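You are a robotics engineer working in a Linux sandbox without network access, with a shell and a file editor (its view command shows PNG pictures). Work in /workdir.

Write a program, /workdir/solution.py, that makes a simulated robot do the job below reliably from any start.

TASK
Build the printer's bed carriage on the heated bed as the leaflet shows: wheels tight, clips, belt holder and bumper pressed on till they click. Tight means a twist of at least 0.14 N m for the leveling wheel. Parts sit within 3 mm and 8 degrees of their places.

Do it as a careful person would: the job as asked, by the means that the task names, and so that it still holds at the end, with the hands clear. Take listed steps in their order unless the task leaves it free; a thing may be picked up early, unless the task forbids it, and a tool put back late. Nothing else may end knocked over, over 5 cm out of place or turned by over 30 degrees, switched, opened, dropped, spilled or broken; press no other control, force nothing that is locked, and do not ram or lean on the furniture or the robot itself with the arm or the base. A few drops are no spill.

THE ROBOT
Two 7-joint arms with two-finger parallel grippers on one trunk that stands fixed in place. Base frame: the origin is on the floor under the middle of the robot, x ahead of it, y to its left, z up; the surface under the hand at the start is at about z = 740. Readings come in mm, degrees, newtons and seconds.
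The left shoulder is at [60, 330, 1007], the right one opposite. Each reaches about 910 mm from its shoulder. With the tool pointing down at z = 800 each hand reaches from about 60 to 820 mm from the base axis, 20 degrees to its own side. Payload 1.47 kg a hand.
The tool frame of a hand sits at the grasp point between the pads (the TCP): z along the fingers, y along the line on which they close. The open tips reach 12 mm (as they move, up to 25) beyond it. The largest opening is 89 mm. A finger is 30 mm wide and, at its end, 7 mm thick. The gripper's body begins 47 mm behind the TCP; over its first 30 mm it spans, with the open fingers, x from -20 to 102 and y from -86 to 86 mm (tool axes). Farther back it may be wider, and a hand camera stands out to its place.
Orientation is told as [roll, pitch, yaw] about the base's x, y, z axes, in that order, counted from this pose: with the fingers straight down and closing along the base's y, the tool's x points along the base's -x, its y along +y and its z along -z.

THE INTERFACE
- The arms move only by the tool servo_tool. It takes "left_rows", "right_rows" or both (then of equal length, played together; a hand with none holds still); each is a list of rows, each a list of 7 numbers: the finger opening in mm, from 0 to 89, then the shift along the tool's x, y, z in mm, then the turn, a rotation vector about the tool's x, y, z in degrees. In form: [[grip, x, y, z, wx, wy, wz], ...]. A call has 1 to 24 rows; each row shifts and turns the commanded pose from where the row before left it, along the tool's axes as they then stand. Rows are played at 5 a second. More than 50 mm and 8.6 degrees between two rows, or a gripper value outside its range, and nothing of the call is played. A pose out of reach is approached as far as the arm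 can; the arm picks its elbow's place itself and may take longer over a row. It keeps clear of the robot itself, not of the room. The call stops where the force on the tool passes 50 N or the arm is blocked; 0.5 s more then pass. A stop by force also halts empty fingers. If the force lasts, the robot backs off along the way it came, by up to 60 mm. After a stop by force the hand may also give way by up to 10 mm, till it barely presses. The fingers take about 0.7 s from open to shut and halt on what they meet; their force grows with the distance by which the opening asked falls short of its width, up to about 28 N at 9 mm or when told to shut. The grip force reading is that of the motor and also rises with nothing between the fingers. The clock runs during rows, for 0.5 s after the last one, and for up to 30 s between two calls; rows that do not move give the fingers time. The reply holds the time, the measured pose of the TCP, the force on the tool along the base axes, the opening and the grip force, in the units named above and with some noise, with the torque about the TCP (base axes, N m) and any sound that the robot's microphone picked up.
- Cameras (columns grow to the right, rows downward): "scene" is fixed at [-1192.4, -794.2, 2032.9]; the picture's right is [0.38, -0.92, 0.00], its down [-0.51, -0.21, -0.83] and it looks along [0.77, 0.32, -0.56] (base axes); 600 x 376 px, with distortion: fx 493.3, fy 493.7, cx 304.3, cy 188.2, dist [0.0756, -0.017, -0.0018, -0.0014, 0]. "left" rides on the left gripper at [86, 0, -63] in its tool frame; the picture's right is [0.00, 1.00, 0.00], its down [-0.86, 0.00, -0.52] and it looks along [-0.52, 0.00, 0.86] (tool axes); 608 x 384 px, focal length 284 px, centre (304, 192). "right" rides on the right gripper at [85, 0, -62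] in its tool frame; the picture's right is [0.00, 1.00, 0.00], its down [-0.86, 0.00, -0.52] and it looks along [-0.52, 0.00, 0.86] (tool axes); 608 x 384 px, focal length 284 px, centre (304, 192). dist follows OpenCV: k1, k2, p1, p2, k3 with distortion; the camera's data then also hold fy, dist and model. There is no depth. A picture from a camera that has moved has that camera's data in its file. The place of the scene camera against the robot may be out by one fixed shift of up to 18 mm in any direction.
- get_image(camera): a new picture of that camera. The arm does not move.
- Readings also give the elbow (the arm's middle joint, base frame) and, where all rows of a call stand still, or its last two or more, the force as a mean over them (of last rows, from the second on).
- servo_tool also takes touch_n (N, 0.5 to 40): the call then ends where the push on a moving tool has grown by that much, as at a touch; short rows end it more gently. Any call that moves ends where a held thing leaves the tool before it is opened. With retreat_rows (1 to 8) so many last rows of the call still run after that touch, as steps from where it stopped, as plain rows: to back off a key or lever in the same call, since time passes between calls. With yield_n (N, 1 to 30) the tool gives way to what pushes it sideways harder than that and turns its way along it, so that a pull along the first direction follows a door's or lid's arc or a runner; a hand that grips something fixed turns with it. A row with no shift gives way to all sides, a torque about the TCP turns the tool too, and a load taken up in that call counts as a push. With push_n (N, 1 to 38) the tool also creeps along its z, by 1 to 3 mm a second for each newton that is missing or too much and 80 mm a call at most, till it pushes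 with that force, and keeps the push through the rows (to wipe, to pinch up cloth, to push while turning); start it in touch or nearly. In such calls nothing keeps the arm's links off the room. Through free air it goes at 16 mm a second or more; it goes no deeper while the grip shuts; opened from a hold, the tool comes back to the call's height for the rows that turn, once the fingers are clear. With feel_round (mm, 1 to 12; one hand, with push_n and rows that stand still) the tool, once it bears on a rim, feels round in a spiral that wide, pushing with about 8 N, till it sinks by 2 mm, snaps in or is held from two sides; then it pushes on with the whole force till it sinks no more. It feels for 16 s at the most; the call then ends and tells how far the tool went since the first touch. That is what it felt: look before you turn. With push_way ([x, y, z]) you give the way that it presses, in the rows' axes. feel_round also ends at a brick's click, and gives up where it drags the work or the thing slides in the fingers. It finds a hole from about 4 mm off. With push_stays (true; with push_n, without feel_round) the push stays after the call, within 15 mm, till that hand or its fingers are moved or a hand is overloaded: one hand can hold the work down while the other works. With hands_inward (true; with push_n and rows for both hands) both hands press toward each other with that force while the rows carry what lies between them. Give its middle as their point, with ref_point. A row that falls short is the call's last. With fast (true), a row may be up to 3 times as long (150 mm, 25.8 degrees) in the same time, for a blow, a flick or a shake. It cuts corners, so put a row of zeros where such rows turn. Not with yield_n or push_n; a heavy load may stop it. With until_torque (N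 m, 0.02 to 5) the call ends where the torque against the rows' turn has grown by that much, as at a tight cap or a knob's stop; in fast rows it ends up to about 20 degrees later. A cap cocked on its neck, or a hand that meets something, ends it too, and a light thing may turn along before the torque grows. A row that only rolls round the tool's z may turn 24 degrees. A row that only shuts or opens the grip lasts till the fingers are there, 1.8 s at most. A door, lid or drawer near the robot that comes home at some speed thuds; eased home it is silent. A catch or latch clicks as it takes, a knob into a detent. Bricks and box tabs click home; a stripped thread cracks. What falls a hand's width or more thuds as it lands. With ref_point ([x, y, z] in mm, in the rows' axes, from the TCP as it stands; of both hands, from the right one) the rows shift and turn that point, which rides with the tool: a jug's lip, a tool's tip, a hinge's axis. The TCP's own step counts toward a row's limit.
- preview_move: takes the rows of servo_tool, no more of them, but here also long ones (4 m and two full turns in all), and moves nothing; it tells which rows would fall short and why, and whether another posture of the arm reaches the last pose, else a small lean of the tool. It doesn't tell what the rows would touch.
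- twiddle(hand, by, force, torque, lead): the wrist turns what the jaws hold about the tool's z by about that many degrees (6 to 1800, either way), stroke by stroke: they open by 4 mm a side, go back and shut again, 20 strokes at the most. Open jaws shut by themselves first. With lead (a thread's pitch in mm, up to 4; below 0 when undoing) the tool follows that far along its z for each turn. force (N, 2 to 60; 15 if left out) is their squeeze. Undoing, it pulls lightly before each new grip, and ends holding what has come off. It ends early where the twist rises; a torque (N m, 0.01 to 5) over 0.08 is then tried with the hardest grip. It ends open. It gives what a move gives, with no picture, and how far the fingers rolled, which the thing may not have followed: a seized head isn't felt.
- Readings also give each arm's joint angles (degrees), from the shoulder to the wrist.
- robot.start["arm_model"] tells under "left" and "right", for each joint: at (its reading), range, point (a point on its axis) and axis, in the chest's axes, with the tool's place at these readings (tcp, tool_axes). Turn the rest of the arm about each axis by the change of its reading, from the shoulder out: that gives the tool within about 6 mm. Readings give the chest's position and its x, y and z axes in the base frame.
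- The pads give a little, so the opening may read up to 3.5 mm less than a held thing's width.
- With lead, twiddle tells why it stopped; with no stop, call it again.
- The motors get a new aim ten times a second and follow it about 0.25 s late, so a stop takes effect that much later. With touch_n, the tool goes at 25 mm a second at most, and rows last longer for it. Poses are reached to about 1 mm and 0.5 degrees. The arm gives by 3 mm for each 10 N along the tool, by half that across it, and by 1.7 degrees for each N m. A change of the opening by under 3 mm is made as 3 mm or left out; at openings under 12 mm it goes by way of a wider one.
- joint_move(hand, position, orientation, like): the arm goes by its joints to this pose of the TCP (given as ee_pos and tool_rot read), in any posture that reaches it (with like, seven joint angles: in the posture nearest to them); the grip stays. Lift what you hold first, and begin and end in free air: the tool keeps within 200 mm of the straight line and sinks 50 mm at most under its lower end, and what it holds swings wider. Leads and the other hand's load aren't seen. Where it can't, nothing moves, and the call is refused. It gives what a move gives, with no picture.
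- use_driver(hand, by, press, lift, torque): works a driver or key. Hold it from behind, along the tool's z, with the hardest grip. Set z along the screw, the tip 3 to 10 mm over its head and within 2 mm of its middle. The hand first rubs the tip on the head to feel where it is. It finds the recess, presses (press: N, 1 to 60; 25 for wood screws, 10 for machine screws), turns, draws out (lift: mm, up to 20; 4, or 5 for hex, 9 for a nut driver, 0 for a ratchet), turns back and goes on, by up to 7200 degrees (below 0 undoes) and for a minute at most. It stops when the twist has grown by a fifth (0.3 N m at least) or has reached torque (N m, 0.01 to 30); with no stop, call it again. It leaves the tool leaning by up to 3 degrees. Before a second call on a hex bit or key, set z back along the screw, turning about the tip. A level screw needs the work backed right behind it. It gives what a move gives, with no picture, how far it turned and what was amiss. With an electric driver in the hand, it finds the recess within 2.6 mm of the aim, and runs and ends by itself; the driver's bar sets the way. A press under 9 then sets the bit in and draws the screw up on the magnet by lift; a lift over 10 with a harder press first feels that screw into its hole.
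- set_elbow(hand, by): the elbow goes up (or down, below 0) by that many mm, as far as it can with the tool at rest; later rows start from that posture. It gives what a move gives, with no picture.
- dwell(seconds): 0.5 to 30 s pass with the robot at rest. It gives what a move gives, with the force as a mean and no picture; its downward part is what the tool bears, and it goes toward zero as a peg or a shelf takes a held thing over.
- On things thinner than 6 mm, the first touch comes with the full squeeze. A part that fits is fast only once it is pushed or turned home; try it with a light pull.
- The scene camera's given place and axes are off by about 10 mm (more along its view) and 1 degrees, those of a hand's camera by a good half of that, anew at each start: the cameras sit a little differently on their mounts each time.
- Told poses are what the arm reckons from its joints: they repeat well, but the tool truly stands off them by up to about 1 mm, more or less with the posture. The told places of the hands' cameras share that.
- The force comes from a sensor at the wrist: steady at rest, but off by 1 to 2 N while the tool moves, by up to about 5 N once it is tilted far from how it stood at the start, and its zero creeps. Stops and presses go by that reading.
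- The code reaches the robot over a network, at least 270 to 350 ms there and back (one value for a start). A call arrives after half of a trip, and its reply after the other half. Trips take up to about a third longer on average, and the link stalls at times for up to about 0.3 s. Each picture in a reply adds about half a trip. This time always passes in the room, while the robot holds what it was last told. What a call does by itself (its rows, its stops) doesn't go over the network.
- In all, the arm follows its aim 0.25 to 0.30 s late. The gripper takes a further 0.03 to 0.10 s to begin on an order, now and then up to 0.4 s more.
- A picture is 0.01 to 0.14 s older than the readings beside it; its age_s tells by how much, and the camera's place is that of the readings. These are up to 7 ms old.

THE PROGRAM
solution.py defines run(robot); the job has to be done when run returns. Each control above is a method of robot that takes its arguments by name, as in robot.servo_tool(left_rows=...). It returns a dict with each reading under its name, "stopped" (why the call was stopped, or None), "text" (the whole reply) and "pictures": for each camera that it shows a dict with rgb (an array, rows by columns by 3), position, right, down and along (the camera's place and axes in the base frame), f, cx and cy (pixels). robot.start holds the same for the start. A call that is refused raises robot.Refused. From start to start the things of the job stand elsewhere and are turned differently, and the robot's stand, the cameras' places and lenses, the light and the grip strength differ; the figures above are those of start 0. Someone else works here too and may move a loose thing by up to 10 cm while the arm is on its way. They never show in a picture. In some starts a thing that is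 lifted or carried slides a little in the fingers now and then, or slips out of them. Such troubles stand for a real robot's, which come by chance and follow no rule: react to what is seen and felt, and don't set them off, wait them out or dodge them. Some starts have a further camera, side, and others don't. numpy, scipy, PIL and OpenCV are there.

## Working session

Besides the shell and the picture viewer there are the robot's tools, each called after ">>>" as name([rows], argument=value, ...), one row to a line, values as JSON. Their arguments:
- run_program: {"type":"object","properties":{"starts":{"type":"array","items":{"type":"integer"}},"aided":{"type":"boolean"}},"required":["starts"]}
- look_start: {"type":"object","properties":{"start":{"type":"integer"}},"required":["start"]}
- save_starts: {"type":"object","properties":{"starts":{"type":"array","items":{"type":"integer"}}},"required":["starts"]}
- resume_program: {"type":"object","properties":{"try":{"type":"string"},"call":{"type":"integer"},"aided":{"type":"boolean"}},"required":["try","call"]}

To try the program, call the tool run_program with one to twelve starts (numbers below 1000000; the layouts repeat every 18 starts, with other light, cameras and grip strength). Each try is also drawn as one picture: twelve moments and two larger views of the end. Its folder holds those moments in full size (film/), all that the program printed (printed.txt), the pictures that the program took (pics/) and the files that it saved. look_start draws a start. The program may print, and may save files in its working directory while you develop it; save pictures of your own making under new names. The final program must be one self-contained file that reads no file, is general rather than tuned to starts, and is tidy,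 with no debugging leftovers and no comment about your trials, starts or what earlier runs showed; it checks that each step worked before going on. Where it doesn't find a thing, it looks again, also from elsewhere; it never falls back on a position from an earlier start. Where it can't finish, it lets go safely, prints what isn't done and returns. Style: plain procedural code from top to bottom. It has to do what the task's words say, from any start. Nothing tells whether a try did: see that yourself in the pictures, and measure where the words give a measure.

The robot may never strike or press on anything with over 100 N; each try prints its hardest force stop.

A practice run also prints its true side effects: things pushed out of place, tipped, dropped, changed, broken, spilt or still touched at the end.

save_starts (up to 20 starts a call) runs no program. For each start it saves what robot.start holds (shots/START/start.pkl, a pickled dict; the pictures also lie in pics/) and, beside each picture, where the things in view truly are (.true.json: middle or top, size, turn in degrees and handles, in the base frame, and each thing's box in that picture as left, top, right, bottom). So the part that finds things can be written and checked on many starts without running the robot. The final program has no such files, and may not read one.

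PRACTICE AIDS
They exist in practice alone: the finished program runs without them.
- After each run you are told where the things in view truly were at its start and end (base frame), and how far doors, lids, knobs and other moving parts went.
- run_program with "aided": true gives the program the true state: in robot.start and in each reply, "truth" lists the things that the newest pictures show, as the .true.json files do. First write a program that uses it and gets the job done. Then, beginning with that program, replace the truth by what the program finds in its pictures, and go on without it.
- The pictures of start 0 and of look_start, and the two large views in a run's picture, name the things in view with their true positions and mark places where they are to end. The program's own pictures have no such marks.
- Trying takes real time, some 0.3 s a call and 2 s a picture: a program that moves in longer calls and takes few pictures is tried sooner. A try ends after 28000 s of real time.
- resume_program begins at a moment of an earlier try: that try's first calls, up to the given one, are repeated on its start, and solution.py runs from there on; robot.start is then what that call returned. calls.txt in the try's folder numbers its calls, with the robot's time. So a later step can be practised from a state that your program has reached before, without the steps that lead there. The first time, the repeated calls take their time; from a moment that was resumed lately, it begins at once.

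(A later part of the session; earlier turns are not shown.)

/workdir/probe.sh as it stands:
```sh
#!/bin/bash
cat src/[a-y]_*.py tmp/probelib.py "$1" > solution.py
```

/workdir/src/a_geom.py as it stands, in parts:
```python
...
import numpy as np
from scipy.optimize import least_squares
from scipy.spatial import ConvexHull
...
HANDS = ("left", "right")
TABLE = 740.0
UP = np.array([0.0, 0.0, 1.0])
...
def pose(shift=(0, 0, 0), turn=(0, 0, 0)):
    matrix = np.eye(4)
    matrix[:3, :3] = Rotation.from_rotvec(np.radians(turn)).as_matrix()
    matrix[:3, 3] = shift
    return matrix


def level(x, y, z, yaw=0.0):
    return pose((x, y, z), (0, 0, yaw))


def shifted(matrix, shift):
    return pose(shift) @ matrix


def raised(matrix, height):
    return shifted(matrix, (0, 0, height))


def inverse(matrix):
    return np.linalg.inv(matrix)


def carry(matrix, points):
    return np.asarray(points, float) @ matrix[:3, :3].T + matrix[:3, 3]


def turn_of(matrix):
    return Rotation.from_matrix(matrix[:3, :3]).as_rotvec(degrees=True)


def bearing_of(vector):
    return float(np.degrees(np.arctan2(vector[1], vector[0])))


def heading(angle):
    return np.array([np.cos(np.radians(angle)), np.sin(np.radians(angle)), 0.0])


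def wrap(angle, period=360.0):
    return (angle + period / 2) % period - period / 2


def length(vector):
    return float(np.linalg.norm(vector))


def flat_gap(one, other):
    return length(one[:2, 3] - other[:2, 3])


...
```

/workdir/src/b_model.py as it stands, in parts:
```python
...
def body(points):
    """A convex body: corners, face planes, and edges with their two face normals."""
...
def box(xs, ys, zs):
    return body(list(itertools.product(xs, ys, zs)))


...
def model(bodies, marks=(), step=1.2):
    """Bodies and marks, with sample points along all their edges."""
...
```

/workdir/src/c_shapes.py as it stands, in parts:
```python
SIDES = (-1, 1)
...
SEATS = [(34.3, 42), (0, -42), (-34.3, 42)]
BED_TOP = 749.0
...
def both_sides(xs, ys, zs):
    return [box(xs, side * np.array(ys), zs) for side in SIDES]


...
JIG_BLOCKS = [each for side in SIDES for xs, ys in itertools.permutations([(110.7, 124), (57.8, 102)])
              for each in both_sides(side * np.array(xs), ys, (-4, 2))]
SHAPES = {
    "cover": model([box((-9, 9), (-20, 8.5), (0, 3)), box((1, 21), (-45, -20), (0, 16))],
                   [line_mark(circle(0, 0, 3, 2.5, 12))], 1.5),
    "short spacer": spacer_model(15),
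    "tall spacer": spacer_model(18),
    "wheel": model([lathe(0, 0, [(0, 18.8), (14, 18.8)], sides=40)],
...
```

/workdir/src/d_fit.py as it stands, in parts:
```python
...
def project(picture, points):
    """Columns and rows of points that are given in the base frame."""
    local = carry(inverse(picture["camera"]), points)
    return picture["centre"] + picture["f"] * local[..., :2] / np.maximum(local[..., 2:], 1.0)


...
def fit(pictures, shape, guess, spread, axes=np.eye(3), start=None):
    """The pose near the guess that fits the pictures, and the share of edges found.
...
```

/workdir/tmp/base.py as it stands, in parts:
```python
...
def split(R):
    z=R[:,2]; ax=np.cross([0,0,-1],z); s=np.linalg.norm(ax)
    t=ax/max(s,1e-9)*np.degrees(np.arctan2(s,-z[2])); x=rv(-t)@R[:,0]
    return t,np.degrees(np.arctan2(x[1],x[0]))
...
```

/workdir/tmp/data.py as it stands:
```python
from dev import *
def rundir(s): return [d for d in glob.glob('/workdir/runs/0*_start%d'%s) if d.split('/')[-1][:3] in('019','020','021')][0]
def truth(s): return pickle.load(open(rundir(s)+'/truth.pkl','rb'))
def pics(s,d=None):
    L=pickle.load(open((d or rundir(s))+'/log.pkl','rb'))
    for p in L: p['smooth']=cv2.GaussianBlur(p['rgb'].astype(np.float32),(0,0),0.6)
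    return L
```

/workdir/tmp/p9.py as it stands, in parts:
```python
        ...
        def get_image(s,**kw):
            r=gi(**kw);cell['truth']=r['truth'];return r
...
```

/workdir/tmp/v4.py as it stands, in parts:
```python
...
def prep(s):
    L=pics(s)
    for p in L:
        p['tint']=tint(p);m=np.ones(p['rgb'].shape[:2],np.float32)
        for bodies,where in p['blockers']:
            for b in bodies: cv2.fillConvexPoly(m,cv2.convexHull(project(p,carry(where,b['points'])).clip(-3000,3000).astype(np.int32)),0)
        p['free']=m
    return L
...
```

```bash
cd /workdir && mkdir -p old && cp -r src old/src2 && python - <<'E'
s=open('src/b_model.py').read()
open('src/b_model.py','w').write(s)
E
cat > src/e_arms.py <<'E'


# ---------------------------------------------------------------- what stands where, and where a hand fits

SHOULDERS = {"left": np.array([60.0, 330.0, 1007.0]), "right": np.array([60.0, -330.0, 1007.0])}
UPPER_ARM, FOREARM, WRIST_OFFSET, HAND_LENGTH = 297.7, 351.2, 76.0, 247.0
FINGERS_DOWN = pose(turn=(180, 0, 0))
WIDE_OPEN = 89.0
FINGER = model([box((-15, 15), (0, 7), (-12, 0)), box((-15, 15), (0, 13), (-50, -12))], (), 3.0)
LINKAGE = model([body([(x, y, z) for x in (-10, 10) for y, z in ((0, -47), (13, -47), (46, -72), (30, -95))])],
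                (), 12.0)
PALM = model([box((-25, 25), (-50, 50), (-90, -44)), box((-37, 37), (-48, 48), (-200, -90)),
              box((-56, -30), (-16, 16), (-118, -84)), box((76, 108), (-16, 16), (-98, -56))], (), 14.0)
MAP_CORNER, MAP_SIZE = np.array([0, -900]), (1300, 1800)
cell = {}


class Snag(Exception):
    """A step went wrong in a way that calls for a new look and a new try."""


def new_thing(kind, place, state):
    thing = {"kind": kind, "shape": SHAPES.get(kind), "place": place, "state": state}
    cell["things"].append(thing)
    return thing


def forget(thing):
    cell["things"] = [other for other in cell["things"] if other is not thing]


def things_that_are(state, kind=None):
    return [thing for thing in cell["things"] if thing["state"] == state and kind in (None, thing["kind"])]


def middle_of(thing):
    points = thing["shape"]["points"]
    return carry(thing["place"], (points.min(0) + points.max(0)) / 2)


def height_map(margin, without=None):
    """The top of everything on the table, mm by mm, grown sideways by the margin."""
    heights = np.full(MAP_SIZE, TABLE, np.float32)
    solids = [carry(thing["place"], each["points"]) for thing in cell["things"] if thing is not without
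              for each in thing["shape"]["bodies"]]
    for points in sorted(solids, key=lambda points: points[:, 2].max()):
        outline = cv2.convexHull(np.round(4 * (points[:, :2] - MAP_CORNER)[:, ::-1]).astype(np.int32))
        cv2.fillConvexPoly(heights, outline, points[:, 2].max(), shift=2)
        cv2.polylines(heights, [outline], True, points[:, 2].max(), int(2 * margin), shift=2)
    return heights


def height_at(heights, points):
    cells = np.round(points[..., :2] - MAP_CORNER).astype(int).clip(0, np.array(MAP_SIZE) - 1)
    return heights[cells[..., 0], cells[..., 1]]


def headroom(heights, poses, points):
    """For each pose, how far the points that ride with it stay above the map."""
    world = points.astype(np.float32) @ poses[:, :3, :3].transpose(0, 2, 1) + poses[:, None, :3, 3]
    return (world[..., 2] - height_at(heights, world)).min(1)


def tip_reach(opening):
    """How far the finger tips stand beyond the TCP."""
    return 25.0 - 12.8 * ((opening - 18) / 71) ** 2


def on_both_fingers(points, opening):
    return np.vstack([(points + (0, opening / 2, tip_reach(opening))) * (1, side, 1) for side in SIDES])


def hand_points(opening):
    return np.vstack([PALM["at"], on_both_fingers(LINKAGE["at"], opening)])


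def wrists_of(hand, poses):
    """The middle of the wrist, and the twist of the last joint, for each pose."""
    axis = poses[:, :3, 2]
    flange = poses[:, :3, 3] - HAND_LENGTH * axis
    away = (flange - SHOULDERS[hand]) * (1, 1, 0)
    away /= np.linalg.norm(away, axis=1, keepdims=True)
    away -= ((away * axis).sum(1) / (1 - axis[:, 2]))[:, None] * (axis - UP)
    twists = np.arctan2((away * poses[:, :3, 1]).sum(1), (away * poses[:, :3, 0]).sum(1))
    return flange - WRIST_OFFSET * away, np.degrees(twists)


def arm_strain(hand, poses):
    """How awkward each pose, and the place above it, is for the arm: endless if out of reach."""
    wrists, twists = wrists_of(hand, poses)
    spans = [np.linalg.norm(wrists + lift * UP - SHOULDERS[hand], axis=1) for lift in (0, 50)]
    near, far = np.min(spans, 0), np.max(spans, 0)
    cost = (np.maximum(far - 620, 0) / 15 + np.maximum(210 - near, 0) / 30
            + np.maximum(np.abs(twists) - 100, 0) / 30 + np.abs(twists) / 500)
    return np.where((far < 644) & (near > 148) & (np.abs(twists) < 165) & (wrists[:, 0] > 90), cost, np.inf)


def clearance_maps(without=None):
    return {margin: height_map(margin, without) for margin in (1, 5, 10, 22)}


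def strain(hand, poses, openings, maps):
    """The arm's strain plus a cost for passing close to things: endless where the hand does not fit."""
    cost = arm_strain(hand, poses)
    chosen = np.flatnonzero(np.isfinite(cost))
    poses = poses[chosen]
    fingers = np.vstack([on_both_fingers(FINGER["at"], opening) for opening in openings])
    bulk = hand_points(max(openings))
    wrists = wrists_of(hand, poses)[0]
    fits = ((headroom(maps[1], poses, fingers) > 0.8) & (headroom(maps[10], poses, bulk) > 7)
            & (wrists[:, 2] - height_at(maps[22], wrists) > 70))
    tight = 1.5 * (headroom(maps[5], poses, fingers) < 0.8) + 1.5 * (headroom(maps[22], poses, bulk) < 14)
    cost[chosen] += np.where(fits, tight, np.inf)
    return cost


# ---------------------------------------------------------------- moving the arms

def order(control, **arguments):
    cell["reply"] = getattr(cell["robot"], control)(**arguments)
    return cell["reply"]


def reading(hand, name):
    return cell["reply"][f"{hand}_{name}"]


def tool(hand):
    matrix = pose(reading(hand, "ee_pos"))
    turned = Rotation.from_euler("xyz", reading(hand, "tool_rot"), degrees=True).as_matrix()
    matrix[:3, :3] = turned @ np.diag([-1, 1, -1])
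    return matrix


def hand_pose(position, side, lean=0.0):
    """The tool with its camera toward the bearing side; a lean above 0 lifts the camera."""
    return level(*position, side) @ pose(turn=(0, -lean, 0)) @ FINGERS_DOWN


def sign_of(hand):
    return float(np.sign(SHOULDERS[hand][1]))


def outward(hand, position):
    return bearing_of(np.asarray(position)[:2] - SHOULDERS[hand][:2])


def tilt_and_side(matrix):
    """The turn that tilts the tool from straight down, and its camera's bearing before that."""
    tilt = turn_between(-UP, matrix[:3, 2])
    return tilt, bearing_of(pose(turn=-tilt)[:3, :3] @ matrix[:3, 0])


def wrist_twist(hand, matrix):
    return float(wrists_of(hand, matrix[None])[1][0])


def line_between(start, goal, stride, spins=0):
    """Poses along the straight line, with so many whole turns added to the shortest one."""
    tilts, sides = zip(tilt_and_side(start), tilt_and_side(goal))
    swing = wrap(sides[1] - sides[0]) + 360 * spins
    way = goal[:3, 3] - start[:3, 3]
    count = int(max(length(way) / stride, (length(tilts[1] - tilts[0]) + abs(swing)) / 8.3)) + 1
    return [pose(start[:3, 3] + k * way, tilts[0] + k * (tilts[1] - tilts[0]))
            @ hand_pose((0, 0, 0), sides[0] + k * swing) for k in np.arange(1, count + 1) / count]


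def play(hand, poses, grip=None, **options):
    """Send the hand through closely spaced poses; true if it got to the last."""
    if grip is not None:
        cell["grip"][hand] = float(np.clip(grip, 0, WIDE_OPEN))
    steps = [inverse(one) @ other for one, other in zip([cell["aim"][hand], *poses], poses)]
    rows = [[float(value) for value in (cell["grip"][hand], *step[:3, 3], *turn_of(step))] for step in steps]
    for first in range(0, len(rows), 24):
        reply = order("servo_tool", **{f"{hand}_rows": rows[first:first + 24]}, **options)
        if reply["stopped"] or "out of reach" in reply["text"]:
            cell["aim"][hand] = tool(hand)
            return False
    cell["aim"][hand] = poses[-1]
    return True


def lines_through(start, goals, stride):
    poses = [start]
    for goal in goals:
        poses += line_between(poses[-1], goal, stride)
    return poses[1:]


def move(hand, *goals, stride=45.0, **options):
    return play(hand, lines_through(cell["aim"][hand], goals, stride), **options)


def set_grip(hand, opening):
    move(hand, cell["aim"][hand], grip=opening)


def settle(hand, goal, within=0.3, tries=3):
    """Correct the aim until the measured pose meets the goal."""
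    for _ in range(tries):
        miss = inverse(tool(hand)) @ goal
        if flat_gap(tool(hand), goal) < within and length(miss[:3, 3]) < 4 * within:
            break
        move(hand, cell["aim"][hand] @ pose(0.8 * miss[:3, 3], 0.5 * turn_of(miss)))


def upright_posture(hand, matrix):
    """Joint angles for a tool that points straight down, with the elbow up."""
    out = length(matrix[:2, 3] - SHOULDERS[hand][:2]) - WRIST_OFFSET
    up = matrix[2, 3] + HAND_LENGTH - SHOULDERS[hand][2]
    span, slope = np.hypot(out, up), np.degrees(np.arctan2(out, up))
    upper, fore = (np.degrees(np.arccos(np.clip((one ** 2 + span ** 2 - other ** 2) / (2 * one * span), -1, 1)))
                   for one, other in ((UPPER_ARM, FOREARM), (FOREARM, UPPER_ARM)))
    shoulder = slope - upper - 10.2
    elbow = slope + fore + 12.8 - shoulder
    return [float(angle) for angle in (-sign_of(hand) * outward(hand, matrix[:3, 3]), shoulder, 0, elbow, 0,
                                       180 - shoulder - elbow, sign_of(hand) * wrist_twist(hand, matrix))]


def straighten(hand, goal):
    """Turn the hand to the goal by the joints, which also puts the elbow up."""
    order("joint_move", hand=hand, position=goal[:3, 3].tolist(), like=upright_posture(hand, goal),
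          orientation=[0.0, 0.0, float(wrap(bearing_of(goal[:3, 0]) + 180))])
    cell["aim"][hand] = tool(hand)


def calmed(matrix):
    """The pose with its tilt cut down to one at which the wrist spins safely."""
    tilt, side = tilt_and_side(matrix)
    return pose(matrix[:3, 3], tilt * min(1, 35 / max(length(tilt), 1))) @ hand_pose((0, 0, 0), side)


def route(hand, goal):
    """Poses to the goal that spin the wrist within its range and pass low over all that is in the way."""
    start = cell["aim"][hand]
    twist = sign_of(hand) * reading(hand, "joint angles")[6]
    twist += wrap(wrist_twist(hand, start) - twist)
    swing = wrist_twist(hand, goal) - twist + outward(hand, goal[:3, 3]) - outward(hand, start[:3, 3])
    spins = round((swing - wrap(tilt_and_side(goal)[1] - tilt_and_side(start)[1])) / 360)
    poses = np.array([start, *line_between(start, calmed(start), 40),
                      *line_between(calmed(start), calmed(goal), 40, spins), *line_between(calmed(goal), goal, 40)])
    points = [hand_points(cell["grip"][hand]), on_both_fingers(FINGER["points"], reading(hand, "width"))]
    if cell["held"]:
        points.append(carry(cell["held"]["grasp"], cell["held"]["shape"]["at"][::5]))
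    heights = np.maximum(height_map(25), TABLE + 18)
    offsets = wrists_of(hand, poses)[0] - SHOULDERS[hand]
    inner = np.sqrt(np.maximum(160 ** 2 - (offsets[:, :2] ** 2).sum(1), 0))
    rises = np.maximum(12 - headroom(heights, poses, np.vstack(points)), np.where(inner, inner - offsets[:, 2], 0))
    rises = maximum_filter1d(np.maximum(rises, 0), 3)
    return lines_through(start, [raised(each, rise) for each, rise in zip(poses, rises)] + [goal], 48)


def travel(hand, goal, grip=None):
    """Take the hand to a pose in free air."""
    for other in HANDS:
        if other != hand and flat_gap(tool(other), parking(other)) > 20:
            follow(other, parking(other), WIDE_OPEN)
    follow(hand, goal, grip)


def follow(hand, goal, grip):
    if not play(hand, route(hand, goal), grip):
        raise Snag(f"the {hand} hand was stopped on its way")


def parking(hand):
    return hand_pose((300, sign_of(hand) * 560, 1000), sign_of(hand) * 45)
E
python - <<'E'
s=open('/workdir/src/a_geom.py').read()
s=s.replace('from scipy.optimize','from scipy.ndimage import maximum_filter1d\nfrom scipy.optimize')
s=s.replace('''def bearing_of''','''def turn_between(one, other):
    """The smallest turn that takes one direction to the other."""
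    axis = np.cross(one, other)
    angle = np.degrees(np.arctan2(length(axis), np.dot(one, other)))
    return angle * (axis / length(axis) if length(axis) > 1e-9 else heading(0))


def bearing_of''')
open('/workdir/src/a_geom.py','w').write(s)
E
cat > src/f_look.py <<'E'


# ---------------------------------------------------------------- taking pictures

def take_picture(hand):
    shot = cell["robot"].get_image(camera=hand)["pictures"][hand]
    rgb = np.asarray(shot["rgb"])
    opening = reading(hand, "width")
    fingers = both_sides((-15, 15), (opening / 2, opening / 2 + 14), (-60, tip_reach(opening)))
    return {"rgb": rgb, "smooth": cv2.GaussianBlur(rgb.astype(np.float32), (0, 0), 0.6), "f": shot["f"],
            "centre": np.array([shot["cx"], shot["cy"]]) - 0.5, "hand": hand, "tool": tool(hand),
            "camera": tool(hand) @ cell["mount"][hand], "blockers": [(fingers, tool(hand))]}


def told_mount(hand):
    shot = cell["robot"].start["pictures"][hand]
    camera = pose(shot["position"])
    camera[:3, :3] = Rotation.from_matrix(np.array([shot["right"], shot["down"], shot["along"]]).T).as_matrix()
    return inverse(tool(hand)) @ camera


def viewpoint(hand, target, distance, side, lean):
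    """The tool's pose from which its camera looks straight at the target."""
    turned = hand_pose((0, 0, 0), side, lean)
    return shifted(turned, np.asarray(target) - carry(turned @ cell["mount"][hand], (0, 0, distance)))


def nearer_hand(position):
    return "left" if position[1] > 0 else "right"


def look_at(hand, target, distance, twist=0, lean=40):
    """A picture of the target from the free place that is nearest to the one asked for."""
    options = np.array(list(itertools.product(range(-135, 136, 15), range(-10, 61, 10))))
    poses = np.array([viewpoint(hand, target, distance, outward(hand, target) + option[0], option[1])
                      for option in options])
    costs = strain(hand, poses, [WIDE_OPEN], clearance_maps()) + np.abs(options - (twist, lean)) @ (0.05, 0.1)
    if np.isinf(costs.min()):
        raise Snag("no place to look from")
    travel(hand, poses[costs.argmin()], WIDE_OPEN)
    return take_picture(hand)


def mount_misses(change, mount, bed, sightings):
    """How far the bed's marks fall from where they were seen, with mount and bed changed."""
    mount = mount @ pose(change[:3], change[3:6])
    bed = bed @ level(*change[6:])
    misses = [(project(dict(picture, camera=picture["tool"] @ mount), carry(bed, marks)) - pixels).ravel()
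              for picture, marks, pixels in sightings]
    return np.concatenate(misses + [change[:3] / 10, change[3:6], [(bed[2, 3] - BED_TOP) / 0.3]])


def calibrate(pictures, mount, bed):
    """The camera's true mount and the bed's pose, from several pictures of the bed."""
    marks = np.array(list(itertools.product((-100, 0, 100), (-100, 0, 100), [0])), float)
    for spread in ((8, 8, 8, 0.5, 0.5, 1), (1.5, 1.5, 1.5, 0.2, 0.2, 0.2)):
        sightings = []
        for picture in pictures:
            picture["camera"] = picture["tool"] @ mount
            place, share = fit([picture], SHAPES["bed"], bed, spread)
            pixels = project(picture, carry(place, marks))
            inside = (np.abs(pixels - picture["centre"]) < picture["centre"] + 30).all(1)
            if share > 0.4:
                sightings.append((picture, marks[inside], pixels[inside]))
        solved = least_squares(mount_misses, np.zeros(10), loss="soft_l1", f_scale=0.5, args=(mount, bed, sightings))
        mount, bed = mount @ pose(solved.x[:3], solved.x[3:6]), bed @ level(*solved.x[6:])
    return mount, bed, len(sightings), np.sqrt(np.mean(solved.fun ** 2))
E
cat > src/g_find.py <<'E'


# ---------------------------------------------------------------- finding the large things

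VIEW_STEP = 2.5
VIEW_GRID = np.stack(np.meshgrid(np.arange(150, 1150, VIEW_STEP), np.arange(-800, 800, VIEW_STEP), [0.0],
                                 indexing="ij"), -1)[:, :, 0]


def ramp(values, start, end):
    return np.clip((values - start) / (end - start), 0, 1)


def log_colours(picture):
    """Red over green, green over blue, and green, all as logarithms."""
    red, green, blue = np.log(picture["smooth"] + 6).transpose(2, 0, 1)
    return np.stack([red - green, green - blue, green], -1)


def wood_colour(picture):
    colours = log_colours(picture).reshape(-1, 3)
    return np.median(colours[(colours > (0.03, 0.2, 4.2)).all(1)], 0)


def large_colour(picture, name):
    """How well each pixel has the colour of a large thing, judged against the table's wood."""
    red, yellow, light = (log_colours(picture) - wood_colour(picture)).transpose(2, 0, 1)
    return {"green": ramp(red, -0.3, -0.45) * ramp(yellow, -0.2, -0.05) * ramp(light, -1.8, -1.4),
            "blue": ramp(red, -0.3, -0.45) * ramp(yellow, -0.5, -0.7) * ramp(light, -2.2, -1.8),
            "white": ramp(yellow, -0.15, -0.22) * ramp(light, -0.25, 0),
            "beech": ramp(red - 0.55 * yellow, 0.02, 0.06) * ramp(red, 0.3, 0.2) * ramp(light, -1, -0.7),
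            "dark": ramp(red, -0.05, -0.1) * ramp(light, -0.5, -0.7)}[name]


def paint(mask, outlines, value):
    for outline in outlines:
        cv2.fillConvexPoly(mask, cv2.convexHull(np.round(8 * outline.clip(-4000, 4000)).astype(np.int32)),
                           value, shift=3)
    return mask


def outlines_in(picture, bodies, place):
    return [project(picture, carry(place, each["points"])) for each in bodies]


def open_pixels(picture):
    """A mask of the pixels that the fingers leave free."""
    return paint(np.ones(picture["rgb"].shape[:2], np.float32), outlines_in(picture, *picture["blockers"][0]), 0)


def top_view(pictures, colour, z):
    """How much of this colour the pictures show on the level plane at z."""
    total = count = 0
    for picture in pictures:
        pixels, free = project(picture, VIEW_GRID + z * UP).astype(np.float32), open_pixels(picture)
        total = total + cv2.remap(large_colour(picture, colour) * free, pixels, None, cv2.INTER_LINEAR)
        count = count + cv2.remap(free, pixels, None, cv2.INTER_LINEAR)
    return total / np.maximum(count, 1)


def stencil(bodies, yaw):
    outlines = [carry(level(0, 0, 0, yaw), each["points"])[:, 1::-1] / VIEW_STEP + 105 for each in bodies]
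    mask = paint(np.zeros((211, 211), np.float32), outlines, 1)
    return mask / mask.sum()


def locate(view, coloured, around, yaws, z):
    """The pose at which the coloured bodies stand out most from their surroundings, and by how much."""
    best = (-1.0, None)
    for yaw in yaws:
        scores = cv2.filter2D(view, -1, stencil(coloured, yaw) - stencil(around, yaw), borderType=cv2.BORDER_CONSTANT)
        if scores.max() > best[0]:
            best = (scores.max(), level(*VIEW_GRID.reshape(-1, 3)[scores.argmax(), :2], z, yaw))
    return best


def patch(x0, x1, y0, y1):
    return box((x0, x1), (y0, y1), (0, 1))


def find_bed(pictures):
    return locate(top_view(pictures, "green", BED_TOP + 2), JIG_BLOCKS, [patch(-100, 100, -100, 100)],
                  range(-30, 31, 3), BED_TOP)


def find_leaflet(pictures):
    around = [patch(-30, 0, -210, 210), patch(0, 30, -240, -210), patch(0, 30, 210, 240)]
    return locate(top_view(pictures, "white", TABLE), [patch(0, 30, -210, 210)], around, range(-40, 41, 2), TABLE)


def find_rack(pictures):
    return locate(top_view(pictures, "beech", TABLE + 8), [patch(-20, 20, -85, 85)], [patch(-35, 35, -100, 100)],
                  range(-90, 90, 6), TABLE)


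def find_plate(pictures, z):
    seats = [patch(x - 16, x + 16, y - 12, y + 12) for x, y in SEATS]
    return locate(top_view(pictures, "blue", z + 8), seats, [patch(-90, 90, -90, 90)], range(-180, 180, 5), z)


def find_bulky_things(pictures, bed):
    """Outlines of what else is large and dark behind the bed, such as the spool."""
    behind = carry(inverse(bed), VIEW_GRID)[..., 0] > 150
    mask = (behind & (top_view(pictures, "dark", TABLE) > 0.4)).astype(np.uint8)
    outlines = cv2.findContours(cv2.morphologyEx(mask, cv2.MORPH_OPEN, np.ones((27, 27))), cv2.RETR_EXTERNAL,
                                cv2.CHAIN_APPROX_SIMPLE)[0]
    return [VIEW_GRID[outline[:, 0, 1], outline[:, 0, 0]] for outline in outlines]
E
cat > tmp/v7.py <<'E'
from data import *
import time
ims=[]
for s in range(18):
    L=pics(s);W=[L[2],L[6]];t=time.time()
    r=[find_bed(W),find_leaflet(W),find_rack(L),find_plate(L,764)];b=find_bulky_things(L,r[0][1])
    print(s,*['%.2f %s %d |'%(a,P[:2,3],round(bearing_of(P[:3,0]))) for a,P in r],[(o[:,:2].min(0),o[:,:2].max(0)) for o in b],'%.1f'%(time.time()-t))
E
cd tmp && python v7.py
```

```text
0 0.35 [440.  -5.] 0 | 0.68 [670. -10.] 2 | 0.31 [ 365. -250.] 0 | 0.62 [410. 235.] -5 | [(array([ 792.5, -672.5]), array([ 985. , -472.5]))] 2.2
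1 0.43 [487.5 -52.5] 0 | 0.77 [735.  -27.5] 2 | 0.42 [890.  777.5] -90 | 0.62 [565. 220.] 0 | [(array([ 872.5, -750. ]), array([ 990. , -522.5]))] 2.3
2 0.53 [590. -60.] 0 | 0.78 [842.5  55. ] 4 | 0.38 [892.5 777.5] -90 | 0.64 [657.5 237.5] -15 | [] 2.3
3 0.71 [640. 100.] 0 | 0.84 [870.  152.5] -2 | 0.40 [ 560.  -147.5] 0 | 0.66 [692.5 350. ] -15 | [] 2.3
4 0.52 [490. 100.] 0 | 0.77 [715.  117.5] 0 | 0.36 [ 410. -150.] 0 | 0.67 [532.5 342.5] 0 | [(array([ 830. , -562.5]), array([ 980., -445.]))] 2.4
5 0.28 [442.5  95. ] 3 | 0.67 [702.5  52.5] 8 | 0.31 [ 370. -160.] 0 | 0.63 [472.5 395. ] 20 | [(array([ 782.5, -602.5]), array([ 982.5, -362.5]))] 2.5
6 0.58 [542.5 150. ] 0 | 0.77 [785. 155.] 4 | 0.34 [ 462.5 -100. ] 0 | 0.68 [600.  437.5] 20 | [(array([ 877.5, -487.5]), array([ 947.5, -420. ]))] 2.4
7 0.30 [440.   42.5] 0 | 0.69 [670.   32.5] 0 | 0.36 [ 365. -210.] 0 | 0.66 [502.5 307.5] -5 | [(array([ 807.5, -655. ]), array([ 985. , -417.5]))] 2.3
8 0.71 [590. -50.] 0 | 0.81 [835.  -32.5] -4 | 0.35 [885.  777.5] -90 | 0.73 [660. 200.] 5 | [] 2.4
9 0.71 [647.5 147.5] 0 | 0.67 [890. 275.] -14 | 0.37 [ 567.5 -102.5] 0 | 0.64 [665. 410.] -5 | [] 2.4
10 0.42 [485.  -47.5] 0 | 0.65 [642.5  82.5] 0 | 0.31 [ 407.5 -292.5] 0 | 0.64 [520. 185.] -5 | [(array([ 860. , -727.5]), array([ 987.5, -520. ]))] 2.3
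11 0.62 [597.5  45. ] 0 | 0.68 [842.5  77.5] -4 | 0.26 [ 517.5 -205. ] 0 | 0.74 [657.5 312.5] 30 | [] 2.5
12 0.52 [500.  50.] 0 | 0.76 [757.5  65. ] -12 | 0.36 [ 420.  -202.5] 0 | 0.63 [515. 345.] -5 | [(array([ 902.5, -495. ]), array([ 992.5, -412.5])), (array([ 847.5, -640. ]), array([ 992.5, -517.5]))] 2.4
13 0.49 [487.5 -50. ] 0 | 0.75 [ 735.  -122.5] 10 | 0.35 [ 410. -300.] 0 | 0.62 [525. 260.] -15 | [(array([ 917.5, -745. ]), array([ 985., -665.])), (array([ 905. , -597.5]), array([ 970. , -517.5]))] 2.3
14 0.70 [637.5  -5. ] 0 | 0.79 [ 885.  -132.5] 2 | 0.37 [ 562.5 -255. ] 0 | 0.73 [642.5 227.5] 5 | [] 2.5
15 0.61 [592.5  -2.5] 0 | 0.77 [ 817.5 -105. ] -4 | 0.23 [ 512.5 -255. ] 0 | 0.71 [647.5 225. ] 0 | [] 2.5
16 0.47 [492.5  50. ] 0 | 0.76 [732.5 145. ] -12 | 0.33 [ 417.5 -200. ] 0 | 0.67 [547.5 320. ] -10 | [(array([ 875. , -622.5]), array([ 987.5, -397.5]))] 2.5
17 0.58 [592.5 -47.5] 0 | 0.80 [832.5   0. ] 4 | 0.22 [ 515.  -307.5] 0 | 0.66 [622.5 240. ] -5 | [] 2.4
```

```bash
cd /workdir && cat > tmp/probelib.py <<'E'


import pickle
LOG=[]
np.set_printoptions(precision=2,suppress=True,linewidth=170)
def say(h,tag=''):
    r=cell['reply']; print(tag,h[0],tool(h)[:3,3],r[h+'_tool_rot'],'F',r[h+'_wrist_force'],'T',r[h+'_torque'],'w',r[h+'_width'],'q',np.round(reading(h,'joint angles')),'t',r['clock'],'|',*[l[:150] for l in r['text'].split('\n') if not l.startswith(('left_','right_','chest','clock','head','left joints','right joints','stops so far'))])
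def dump(): pickle.dump(LOG,open('log.pkl','wb'))
class Spy:
    def __init__(s,r): s.r=r
    def __getattr__(s,k): return getattr(s.r,k)
    def get_image(s,**kw):
        r=s.r.get_image(**kw);cell['truth']=r.get('truth');return r
_take=take_picture
def take_picture(h):
    p=_take(h);LOG.append({k:v for k,v in p.items() if k!='smooth'}|{'truth':cell.get('truth'),'clock':cell['reply']['clock'],'q':reading(h,'joint angles')});return p
E
cat > tmp/p11.py <<'E'
def run(robot):
    cell.update(robot=Spy(robot),reply=robot.start,things=[],held=None)
    cell.update(aim={h:tool(h) for h in HANDS},grip={h:WIDE_OPEN for h in HANDS},mount={h:told_mount(h) for h in HANDS})
    for h in HANDS:
        move(h,shifted(tool(h),parking(h)[:3,3]-tool(h)[:3,3]));straighten(h,parking(h))
    W=[look_at(h,(600,sign_of(h)*130,TABLE),360,-sign_of(h)*-20,50) for h in HANDS]
    bed=new_thing('bed',find_bed(W)[1],'fixed');lf=new_thing('leaflet',find_leaflet(W)[1],'fixed');new_thing('plate',find_plate(W,764)[1],'loose')
    print(bed['place'][:2,3],lf['place'][:2,3],cell['reply']['clock'])
    for h in HANDS[::-1]:
        s=sign_of(h);C=[]
        for d,tw,le in((240,0,35),(220,135*s,25),(230,90*s,15),(190,0,0),(230,-90*s,15)):
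            C.append(look_at(h,carry(bed['place'],(-20,20*s,0)),d,tw,le));say(h)
        m,b,n,rms=calibrate(C,cell['mount'][h],bed['place']);print(h,m[:3,3],b[:3,3],bearing_of(b[:3,0]),n,rms)
        cell['mount'][h]=m;bed['place']=b
        for dx,dy in((-120,130),(130,130),(130,390),(-120,390)):
            look_at(h,carry(b,(dx,s*dy,-9)),270);say(h)
    for p in LOG: p['camera']=p['tool']@cell['mount'][p['hand']];p['bed']=bed['place']
    LOG[0]['truth']+=robot.start['truth']
    dump()
E
./probe.sh tmp/p11.py && python -c "import solution"
```

```text
(no output)
```

>>> run_program(starts=[18,21,27], aided=true)

```text
start 18: the program ran to its end; ended at 121 s after 48 calls; force stops 0; side effects: none; picture: runs/023_start18/film.png
truly, at the start (base frame, mm): terminal cover middle [263.0, -34.0, 748.0], turned -152.0 degrees; short spacer middle [501.0, -194.0, 747.0], turned -107.0 degrees; tall spacer middle [427.0, -281.0, 749.0], turned -71.0 degrees; tall spacer middle [644.0, -305.0, 749.0], turned 82.0 degrees; tall spacer middle [308.0, -241.0, 749.0], turned -38.0 degrees; carriage plate middle [410.0, 240.0, 770.0], turned -92.0 degrees; linear bearing middle [285.0, -374.0, 747.0], turned 37.0 degrees; linear bearing middle [275.0, -180.0, 747.0], turned -79.0 degrees; linear bearing middle [584.0, -239.0, 747.0], turned -135.0 degrees; leveling wheel middle [539.0, -310.0, 747.0], turned 106.0 degrees; leveling wheel middle [392.0, -393.0, 747.0], turned 126.0 degrees; leveling wheel middle [527.0, -381.0, 747.0], turned 21.0 degrees; leveling wheel middle [405.0, -501.0, 747.0], turned -169.0 degrees; bearing clip middle [270.0, 158.0, 748.0], turned -13.0 degrees; bearing clip middle [279.0, -108.0, 748.0], turned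 129.0 degrees; bearing clip middle [519.0, -257.0, 748.0], turned -179.0 degrees
truly, at the end (base frame, mm): terminal cover middle [263.0, -34.0, 748.0], turned -152.0 degrees; short spacer middle [501.0, -194.0, 747.0], turned -107.0 degrees; tall spacer middle [427.0, -281.0, 749.0], turned -71.0 degrees; tall spacer middle [644.0, -305.0, 749.0], turned 82.0 degrees; tall spacer middle [308.0, -241.0, 749.0], turned -38.0 degrees; carriage plate middle [410.0, 240.0, 770.0], turned -92.0 degrees; linear bearing middle [285.0, -374.0, 747.0], turned 37.0 degrees; linear bearing middle [275.0, -180.0, 747.0], turned -79.0 degrees; linear bearing middle [584.0, -239.0, 747.0], turned -135.0 degrees; leveling wheel middle [539.0, -310.0, 747.0], turned 106.0 degrees; leveling wheel middle [392.0, -393.0, 747.0], turned 126.0 degrees; leveling wheel middle [527.0, -381.0, 747.0], turned 21.0 degrees; leveling wheel middle [405.0, -501.0, 747.0], turned -169.0 degrees; bearing clip middle [270.0, 158.0, 748.0], turned -13.0 degrees; bearing clip middle [279.0, -108.0, 748.0], turned 129.0 degrees; bearing clip middle [519.0, -257.0, 748.0], turned -179.0 degrees
 [  7.  29.  48. 102. -32.  79. 161.] t 43.3 |
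 r [430.2 -26.9 887.5] [0.0, 10.0, 130.4] F [0.0, -0.2, -0.1] T [0.02, 0.0, 0.0] w 88.9 q [-16.  16.  62. 121. -29.  56. 113.] t 47.1 |
 r [433.  -10.2 849.1] [0.0, 0.0, -139.6] F [0.1, 0.0, 0.2] T [0.0, 0.02, 0.0] w 88.9 q [-26.  38.  74. 119. -44.  58.  31.] t 52.0 |
 r [415.4 -12.2 887.4] [-0.1, 10.0, -49.6] F [0.2, 0.4, 0.4] T [-0.08, 0.03, 0.01] w 88.9 q [-38.  57.  92. 119. -52.  70. -55.] t 57.0 |
right [ 85.54   7.06 -66.11] [441.71   0.28 749.02] 0.3588869831266422 5 0.20280759094903061
 r [ 314.1 -124.5  913.5] [0.2, 20.1, -142.7] F [0.3, 0.3, 0.0] T [-0.05, 0.05, 0.0] w 88.9 q [-94.  56. 132. 163. -56.  52.  42.] t 63.1 |
 r [ 510.8 -142.1  902.3] [-0.3, 40.0, -158.7] F [0.3, 0.0, -0.6] T [0.01, 0.0, 0.03] w 88.9 q [-79.  23.  94. 142. -96.  13.  77.] t 66.6 |
 r [ 513.5 -373.   902. ] [-0.2, 40.0, 173.5] F [0.3, -0.6, -0.7] T [0.04, 0.0, 0.06] w 88.9 q [-118.   32.  104.  149.  -99.   20.   76.] t 70.3 |
 r [ 351.5 -387.1  911. ] [0.1, 9.8, 167.2] F [0.2, -0.2, -0.1] T [0.03, 0.04, 0.01] w 88.9 q [-139.   59.  131.  160.  -49.   66.   40.] t 73.7 |
 l [392.9  46.  892.6] [0.2, 30.3, 139.6] F [0.1, 0.2, -0.3] T [-0.03, 0.01, -0.03] w 88.9 q [ 12. -14.  35. 156.  36.   7. -27.] t 81.7 |
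 l [421.6   3.8 877.4] [0.2, 20.0, -85.7] F [-0.1, 0.2, 0.2] T [-0.03, -0.02, -0.01] w 88.9 q [-76. -45. 108. 103.  28.  76. 118.] t 89.3 |
 l [426.6  27.5 887.7] [0.2, 9.9, -130.6] F [-0.2, 0.1, 0.1] T [-0.02, -0.04, -0.02] w 88.9 q [-65. -24. 104. 123.  17.  52.  79.] t 93.3 |
 l [431.2  13.2 850.1] [0.2, 0.2, 139.6] F [0.1, -0.2, 0.0] T [0.04, 0.02, -0.01] w 88.9 q [-93. -18. 132. 122.  19.  47. -13.] t 98.2 |
 l [416.5  12.9 887.8] [-0.2, 10.1, 49.4] F [0.1, -0.1, 0.2] T [0.02, 0.02, -0.01] w 88.9 q [-103.   -9.  140.  122.   20.   53. -106.] t 103.2 |
left [ 90.1   -1.21 -71.26] [442.42  -0.54 748.93] -0.4388452848378197 5 0.18580587159376277
 l [315.  131.9 908.1] [0.1, 20.3, 142.7] F [0.2, 0.2, -0.1] T [-0.01, 0.03, -0.02] w 88.9 q [-120.   44.  154.  168.  -31.   36.   22.] t 109.6 |
 l [512.6 148.6 895.8] [0.3, 40.0, 158.6] F [0.2, 0.4, -0.1] T [-0.03, 0.02, -0.05] w 88.9 q [-77.  23.  91. 142. -99.  13.  79.] t 113.4 |
 l [511.5 378.  894.7] [0.6, 40.0, -172.9] F [0.2, 0.4, -0.1] T [-0.02, 0.01, -0.05] w 88.9 q [-117.   30.  102.  149. -102.   18.   78.] t 117.0 |
 l [346.6 391.5 905.9] [0.2, 10.1, -167.2] F [0.0, 0.3, 0.2] T [-0.03, 0.0, -0.02] w 88.9 q [-141.   60.  131.  161.  -49.   65.   39.] t 120.3 |

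start 21: the program ran to its end; ended at 116 s after 46 calls; force stops 0; side effects: none; picture: runs/023_start21/film.png
truly, at the start (base frame, mm): terminal cover middle [533.0, 404.0, 748.0], turned -12.0 degrees; short spacer middle [762.0, -407.0, 747.0], turned 150.0 degrees; tall spacer middle [444.0, 52.0, 749.0], turned -143.0 degrees; tall spacer middle [808.0, -366.0, 749.0], turned 98.0 degrees; tall spacer middle [702.0, -89.0, 749.0], turned -14.0 degrees; carriage plate middle [696.0, 352.0, 770.0], turned -105.0 degrees; linear bearing middle [430.0, 177.0, 747.0], turned -49.0 degrees; linear bearing middle [773.0, -84.0, 747.0], turned 49.0 degrees; linear bearing middle [463.0, 120.0, 747.0], turned -86.0 degrees; leveling wheel middle [445.0, -236.0, 747.0], turned 53.0 degrees; leveling wheel middle [647.0, -106.0, 747.0], turned 110.0 degrees; leveling wheel middle [648.0, -184.0, 747.0], turned 39.0 degrees; leveling wheel middle [688.0, -259.0, 747.0], turned -53.0 degrees; bearing clip middle [476.0, -70.0, 748.0], turned -43.0 degrees; bearing clip middle [745.0, -134.0, 748.0], turned -57.0 degrees; bearing clip middle [543.0, -371.0, 748.0], turned 135.0 degrees
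truly, at the end (base frame, mm): terminal cover middle [533.0, 404.0, 748.0], turned -12.0 degrees; short spacer middle [762.0, -407.0, 747.0], turned 150.0 degrees; tall spacer middle [444.0, 52.0, 749.0], turned -143.0 degrees; tall spacer middle [808.0, -366.0, 749.0], turned 98.0 degrees; tall spacer middle [702.0, -89.0, 749.0], turned -14.0 degrees; carriage plate middle [696.0, 352.0, 770.0], turned -105.0 degrees; linear bearing middle [430.0, 177.0, 747.0], turned -49.0 degrees; linear bearing middle [773.0, -84.0, 747.0], turned 49.0 degrees; linear bearing middle [463.0, 120.0, 747.0], turned -86.0 degrees; leveling wheel middle [445.0, -236.0, 747.0], turned 53.0 degrees; leveling wheel middle [647.0, -106.0, 747.0], turned 110.0 degrees; leveling wheel middle [648.0, -184.0, 747.0], turned 39.0 degrees; leveling wheel middle [688.0, -259.0, 747.0], turned -53.0 degrees; bearing clip middle [476.0, -70.0, 748.0], turned -43.0 degrees; bearing clip middle [745.0, -134.0, 748.0], turned -57.0 degrees; bearing clip middle [543.0, -371.0, 748.0], turned 135.0 degrees
-108.  -60.  127.   64.   26.   68.   69.] t 40.9 |
 r [608.8  86.3 885.4] [0.1, 20.3, 141.1] F [0.1, 0.7, -0.2] T [-0.1, 0.01, -0.04] w 88.7 q [-108.  -59.  126.   63.   26.   69.   69.] t 43.2 |
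 r [614.6  73.4 848.8] [0.2, 9.9, -144.0] F [0.1, 0.1, 0.4] T [-0.02, 0.02, 0.0] w 88.7 q [-122.  -46.  149.   78.   27.   53.  -14.] t 47.9 |
 r [623.8  61.3 885.5] [0.1, 19.8, -68.8] F [-0.2, -0.6, 0.3] T [0.09, -0.04, -0.03] w 88.7 q [-135.  -50.  150.   63.   44.   74. -100.] t 52.5 |
right [ 87.22  -1.08 -68.04] [641.62 100.15 749.05] 0.020173811856289636 5 0.1754494860495857
 r [466.2 -66.1 898. ] [0.0, 40.1, -147.2] F [-0.5, 0.2, 1.3] T [-0.09, 0.04, -0.06] w 88.7 q [-46. -30.  86. 143. 100.  19. -76.] t 58.8 |
 r [711.1 -55.1 898. ] [-0.1, 39.9, -157.2] F [-0.1, 0.2, 1.2] T [-0.06, 0.08, -0.03] w 88.7 q [-107.  -53.  117.   97.   87.   33.  -52.] t 62.4 |
 r [ 706.  -294.6  899. ] [0.1, 40.2, -176.6] F [-0.6, 0.6, 0.9] T [-0.07, 0.01, -0.07] w 88.7 q [-115.  -47.  112.  111.   92.   30.  -61.] t 65.8 |
 r [ 456.4 -296.2  897.6] [0.0, 40.0, -175.0] F [-0.9, 0.7, 1.1] T [-0.08, -0.01, -0.08] w 88.7 q [-48. -43.  66. 160. 100.  26. -71.] t 69.4 |
 l [585.8 134.2 891.3] [-0.3, 30.2, 159.4] F [-0.1, -0.3, 0.0] T [0.03, -0.01, 0.02] w 88.7 q [ -5.  10.  24. 132. -18.   9.  14.] t 78.2 |
 l [624.9 102.8 876.7] [0.4, 19.9, -80.3] F [0.0, 0.1, 0.0] T [-0.01, 0.0, 0.0] w 88.7 q [ 27.  42.   1.  71. -17.  80. 132.] t 84.5 |
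 l [624.7 127.9 887.1] [0.1, 10.2, -110.5] F [-0.2, -0.2, 0.0] T [0.02, -0.03, 0.0] w 88.7 q [ 17.  30.   7.  91. -16.  61. 101.] t 87.8 |
 l [633.1 116.7 849.1] [0.1, 0.2, 159.6] F [-0.1, 0.0, 0.1] T [0.0, -0.01, 0.0] w 88.7 q [ -0.  37.  26.  89. -18.  58.  11.] t 92.6 |
 l [619.8 113.1 886.4] [-0.1, 10.0, 69.8] F [-0.2, -0.6, -0.2] T [0.09, -0.03, 0.0] w 88.7 q [-20.  40.  50.  90. -22.  63. -78.] t 97.4 |
left [ 84.25   1.2  -55.5 ] [641.88  99.7  748.99] -0.11227006294359805 5 0.1743147735530174
 l [453.2 244.9 910.8] [0.0, 40.1, 167.9] F [-0.3, -0.3, 0.1] T [0.03, -0.02, 0.04] w 88.7 q [ -3. -21.  31. 160.  86.  -1. -68.] t 103.9 |
 l [702.6 239.6 911. ] [0.2, 40.1, 172.3] F [-0.1, 0.1, 0.5] T [-0.01, 0.04, 0.0] w 88.7 q [-20.  24.  25. 115. -52.   5.  42.] t 107.9 |
 l [703.6 474.4 911.4] [0.0, 40.1, -167.1] F [-0.1, -0.1, 0.1] T [0.01, 0.0, 0.0] w 88.7 q [-36.  24.  21. 113. -46.   5.  37.] t 111.3 |
 l [454.9 466.6 910.4] [0.2, 39.9, -160.6] F [0.4, 0.2, 0.2] T [-0.04, 0.08, -0.01] w 88.7 q [-14. -17.   8. 162.  58.  -8. -46.] t 115.1 |

start 27: the program ran to its end; ended at 118 s after 47 calls; force stops 0; side effects: none; picture: runs/023_start27/film.png
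truly, at the start (base frame, mm): terminal cover middle [529.0, 616.0, 748.0], turned -63.0 degrees; short spacer middle [656.0, -61.0, 747.0], turned 53.0 degrees; tall spacer middle [515.0, -41.0, 749.0], turned 88.0 degrees; tall spacer middle [814.0, -1.0, 749.0], turned 29.0 degrees; tall spacer middle [482.0, 112.0, 749.0], turned -136.0 degrees; carriage plate middle [660.0, 410.0, 770.0], turned -97.0 degrees; linear bearing middle [484.0, 236.0, 747.0], turned -9.0 degrees; linear bearing middle [638.0, -140.0, 747.0], turned -84.0 degrees; linear bearing middle [667.0, -19.0, 747.0], turned 69.0 degrees; leveling wheel middle [770.0, -168.0, 747.0], turned 152.0 degrees; leveling wheel middle [792.0, 87.0, 747.0], turned -74.0 degrees; leveling wheel middle [521.0, -309.0, 747.0], turned -73.0 degrees; leveling wheel middle [720.0, -340.0, 747.0], turned -89.0 degrees; bearing clip middle [455.0, -239.0, 748.0], turned -42.0 degrees; bearing clip middle [458.0, -3.0, 748.0], turned 72.0 degrees; bearing clip middle [837.0, -300.0, 748.0], turned -132.0 degrees
truly, at the end (base frame, mm): terminal cover middle [529.0, 616.0, 748.0], turned -63.0 degrees; short spacer middle [656.0, -61.0, 747.0], turned 53.0 degrees; tall spacer middle [515.0, -41.0, 749.0], turned 88.0 degrees; tall spacer middle [814.0, -1.0, 749.0], turned 29.0 degrees; tall spacer middle [482.0, 112.0, 749.0], turned -136.0 degrees; carriage plate middle [660.0, 410.0, 770.0], turned -97.0 degrees; linear bearing middle [484.0, 236.0, 747.0], turned -9.0 degrees; linear bearing middle [638.0, -140.0, 747.0], turned -84.0 degrees; linear bearing middle [667.0, -19.0, 747.0], turned 69.0 degrees; leveling wheel middle [770.0, -168.0, 747.0], turned 152.0 degrees; leveling wheel middle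 [792.0, 87.0, 747.0], turned -74.0 degrees; leveling wheel middle [521.0, -309.0, 747.0], turned -73.0 degrees; leveling wheel middle [720.0, -340.0, 747.0], turned -89.0 degrees; bearing clip middle [455.0, -239.0, 748.0], turned -42.0 degrees; bearing clip middle [458.0, -3.0, 748.0], turned 72.0 degrees; bearing clip middle [837.0, -300.0, 748.0], turned -132.0 degrees
7 q [-98. -62. 123.  70.  24.  54.  60.] t 41.5 |
 r [613.7 135.8 889.4] [-0.3, 19.9, 158.6] F [0.3, 0.4, -0.4] T [-0.07, 0.03, -0.03] w 88.7 q [-110.  -62.  128.   56.   28.   66.   54.] t 44.1 |
 r [622.7 126.1 852.2] [-0.2, 10.2, -141.3] F [0.1, 0.1, -0.4] T [-0.01, 0.02, -0.01] w 88.7 q [-123.  -56.  147.   61.   31.   60.  -13.] t 48.4 |
 r [630.5 113.5 888.8] [0.2, 20.0, -81.0] F [0.5, 0.2, 0.0] T [-0.03, 0.07, 0.02] w 88.7 q [-133.  -55.  150.   56.   45.   71.  -83.] t 52.5 |
right [ 90.07   3.46 -72.08] [642.64 149.66 748.95] 0.5976590208215765 5 0.21451235288891315
 r [468.1 -17.2 894.8] [-0.2, 40.0, -143.4] F [0.7, 0.0, -0.1] T [-0.01, 0.09, 0.02] w 88.7 q [-53. -31.  95. 137.  99.  20. -74.] t 58.5 |
 r [712.   -3.8 895.9] [0.0, 39.9, -154.0] F [0.7, 0.2, -0.1] T [-0.03, 0.09, 0.0] w 88.7 q [-106.  -57.  117.   91.   86.   35.  -49.] t 62.1 |
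 r [ 709.9 -242.2  894.6] [-0.2, 40.2, -172.9] F [0.5, 0.0, -0.4] T [0.0, 0.03, -0.03] w 88.7 q [-112.  -50.  112.  109.   93.   32.  -59.] t 65.5 |
 r [ 460.4 -247.8  894.9] [-0.2, 40.1, -169.5] F [0.8, 0.0, -0.4] T [-0.01, 0.06, 0.0] w 88.7 q [-46. -42.  70. 158. 102.  25. -72.] t 69.1 |
 l [584.6 179.3 888.8] [-0.4, 30.0, 163.9] F [-0.2, -0.1, 0.2] T [0.02, -0.02, 0.02] w 88.7 q [ -9.   8.  23. 135. -16.   8.  13.] t 77.8 |
 l [631.  154.2 874. ] [0.4, 20.2, -61.1] F [-0.1, -0.1, 0.4] T [0.0, -0.04, -0.01] w 88.7 q [ 22.  44.  -0.  68. -13.  84. 144.] t 85.4 |
 l [625.2 177.3 884.6] [-0.2, 10.3, -105.8] F [0.2, 0.1, 0.4] T [-0.02, 0.02, 0.0] w 88.7 q [ 12.  27.   7.  94. -16.  60. 102.] t 89.2 |
 l [633.4 165.8 846. ] [-0.3, -0.1, 164.0] F [0.0, 0.0, 0.3] T [0.0, -0.01, 0.0] w 88.7 q [ -5.  34.  26.  94. -18.  56.  11.] t 94.0 |
 l [620.  161.1 884.6] [0.0, 9.6, 74.3] F [0.0, -0.2, 0.1] T [0.02, -0.01, -0.01] w 88.7 q [-26.  37.  49.  95. -20.  60. -78.] t 98.8 |
left [ 82.36   4.31 -65.86] [642.22 149.45 749.  ] -0.24099424555604143 5 0.18929289125940962
 l [463.3 287.8 902.5] [-0.3, 40.1, 173.7] F [0.2, -0.3, 0.3] T [0.04, 0.04, 0.04] w 88.7 q [ -4. -16.  26. 155. 103.  -4. -87.] t 105.5 |
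 l [712.6 284.4 902.3] [-0.4, 40.1, 175.8] F [0.0, -0.4, 0.4] T [0.04, 0.04, 0.04] w 88.7 q [-22.  25.  23. 113. -54.   5.  44.] t 110.2 |
 l [715.1 522.9 904. ] [-0.3, 40.2, -164.1] F [0.0, -0.4, 0.4] T [0.04, 0.02, 0.04] w 88.7 q [-39.  29.  20. 108. -45.   6.  35.] t 113.6 |
 l [467.4 516.4 903.1] [-0.4, 40.1, -156.2] F [0.2, -0.4, 0.2] T [0.04, 0.04, 0.06] w 88.7 q [ -1. -10. -12. 157.  51. -12. -43.] t 117.7 |
```

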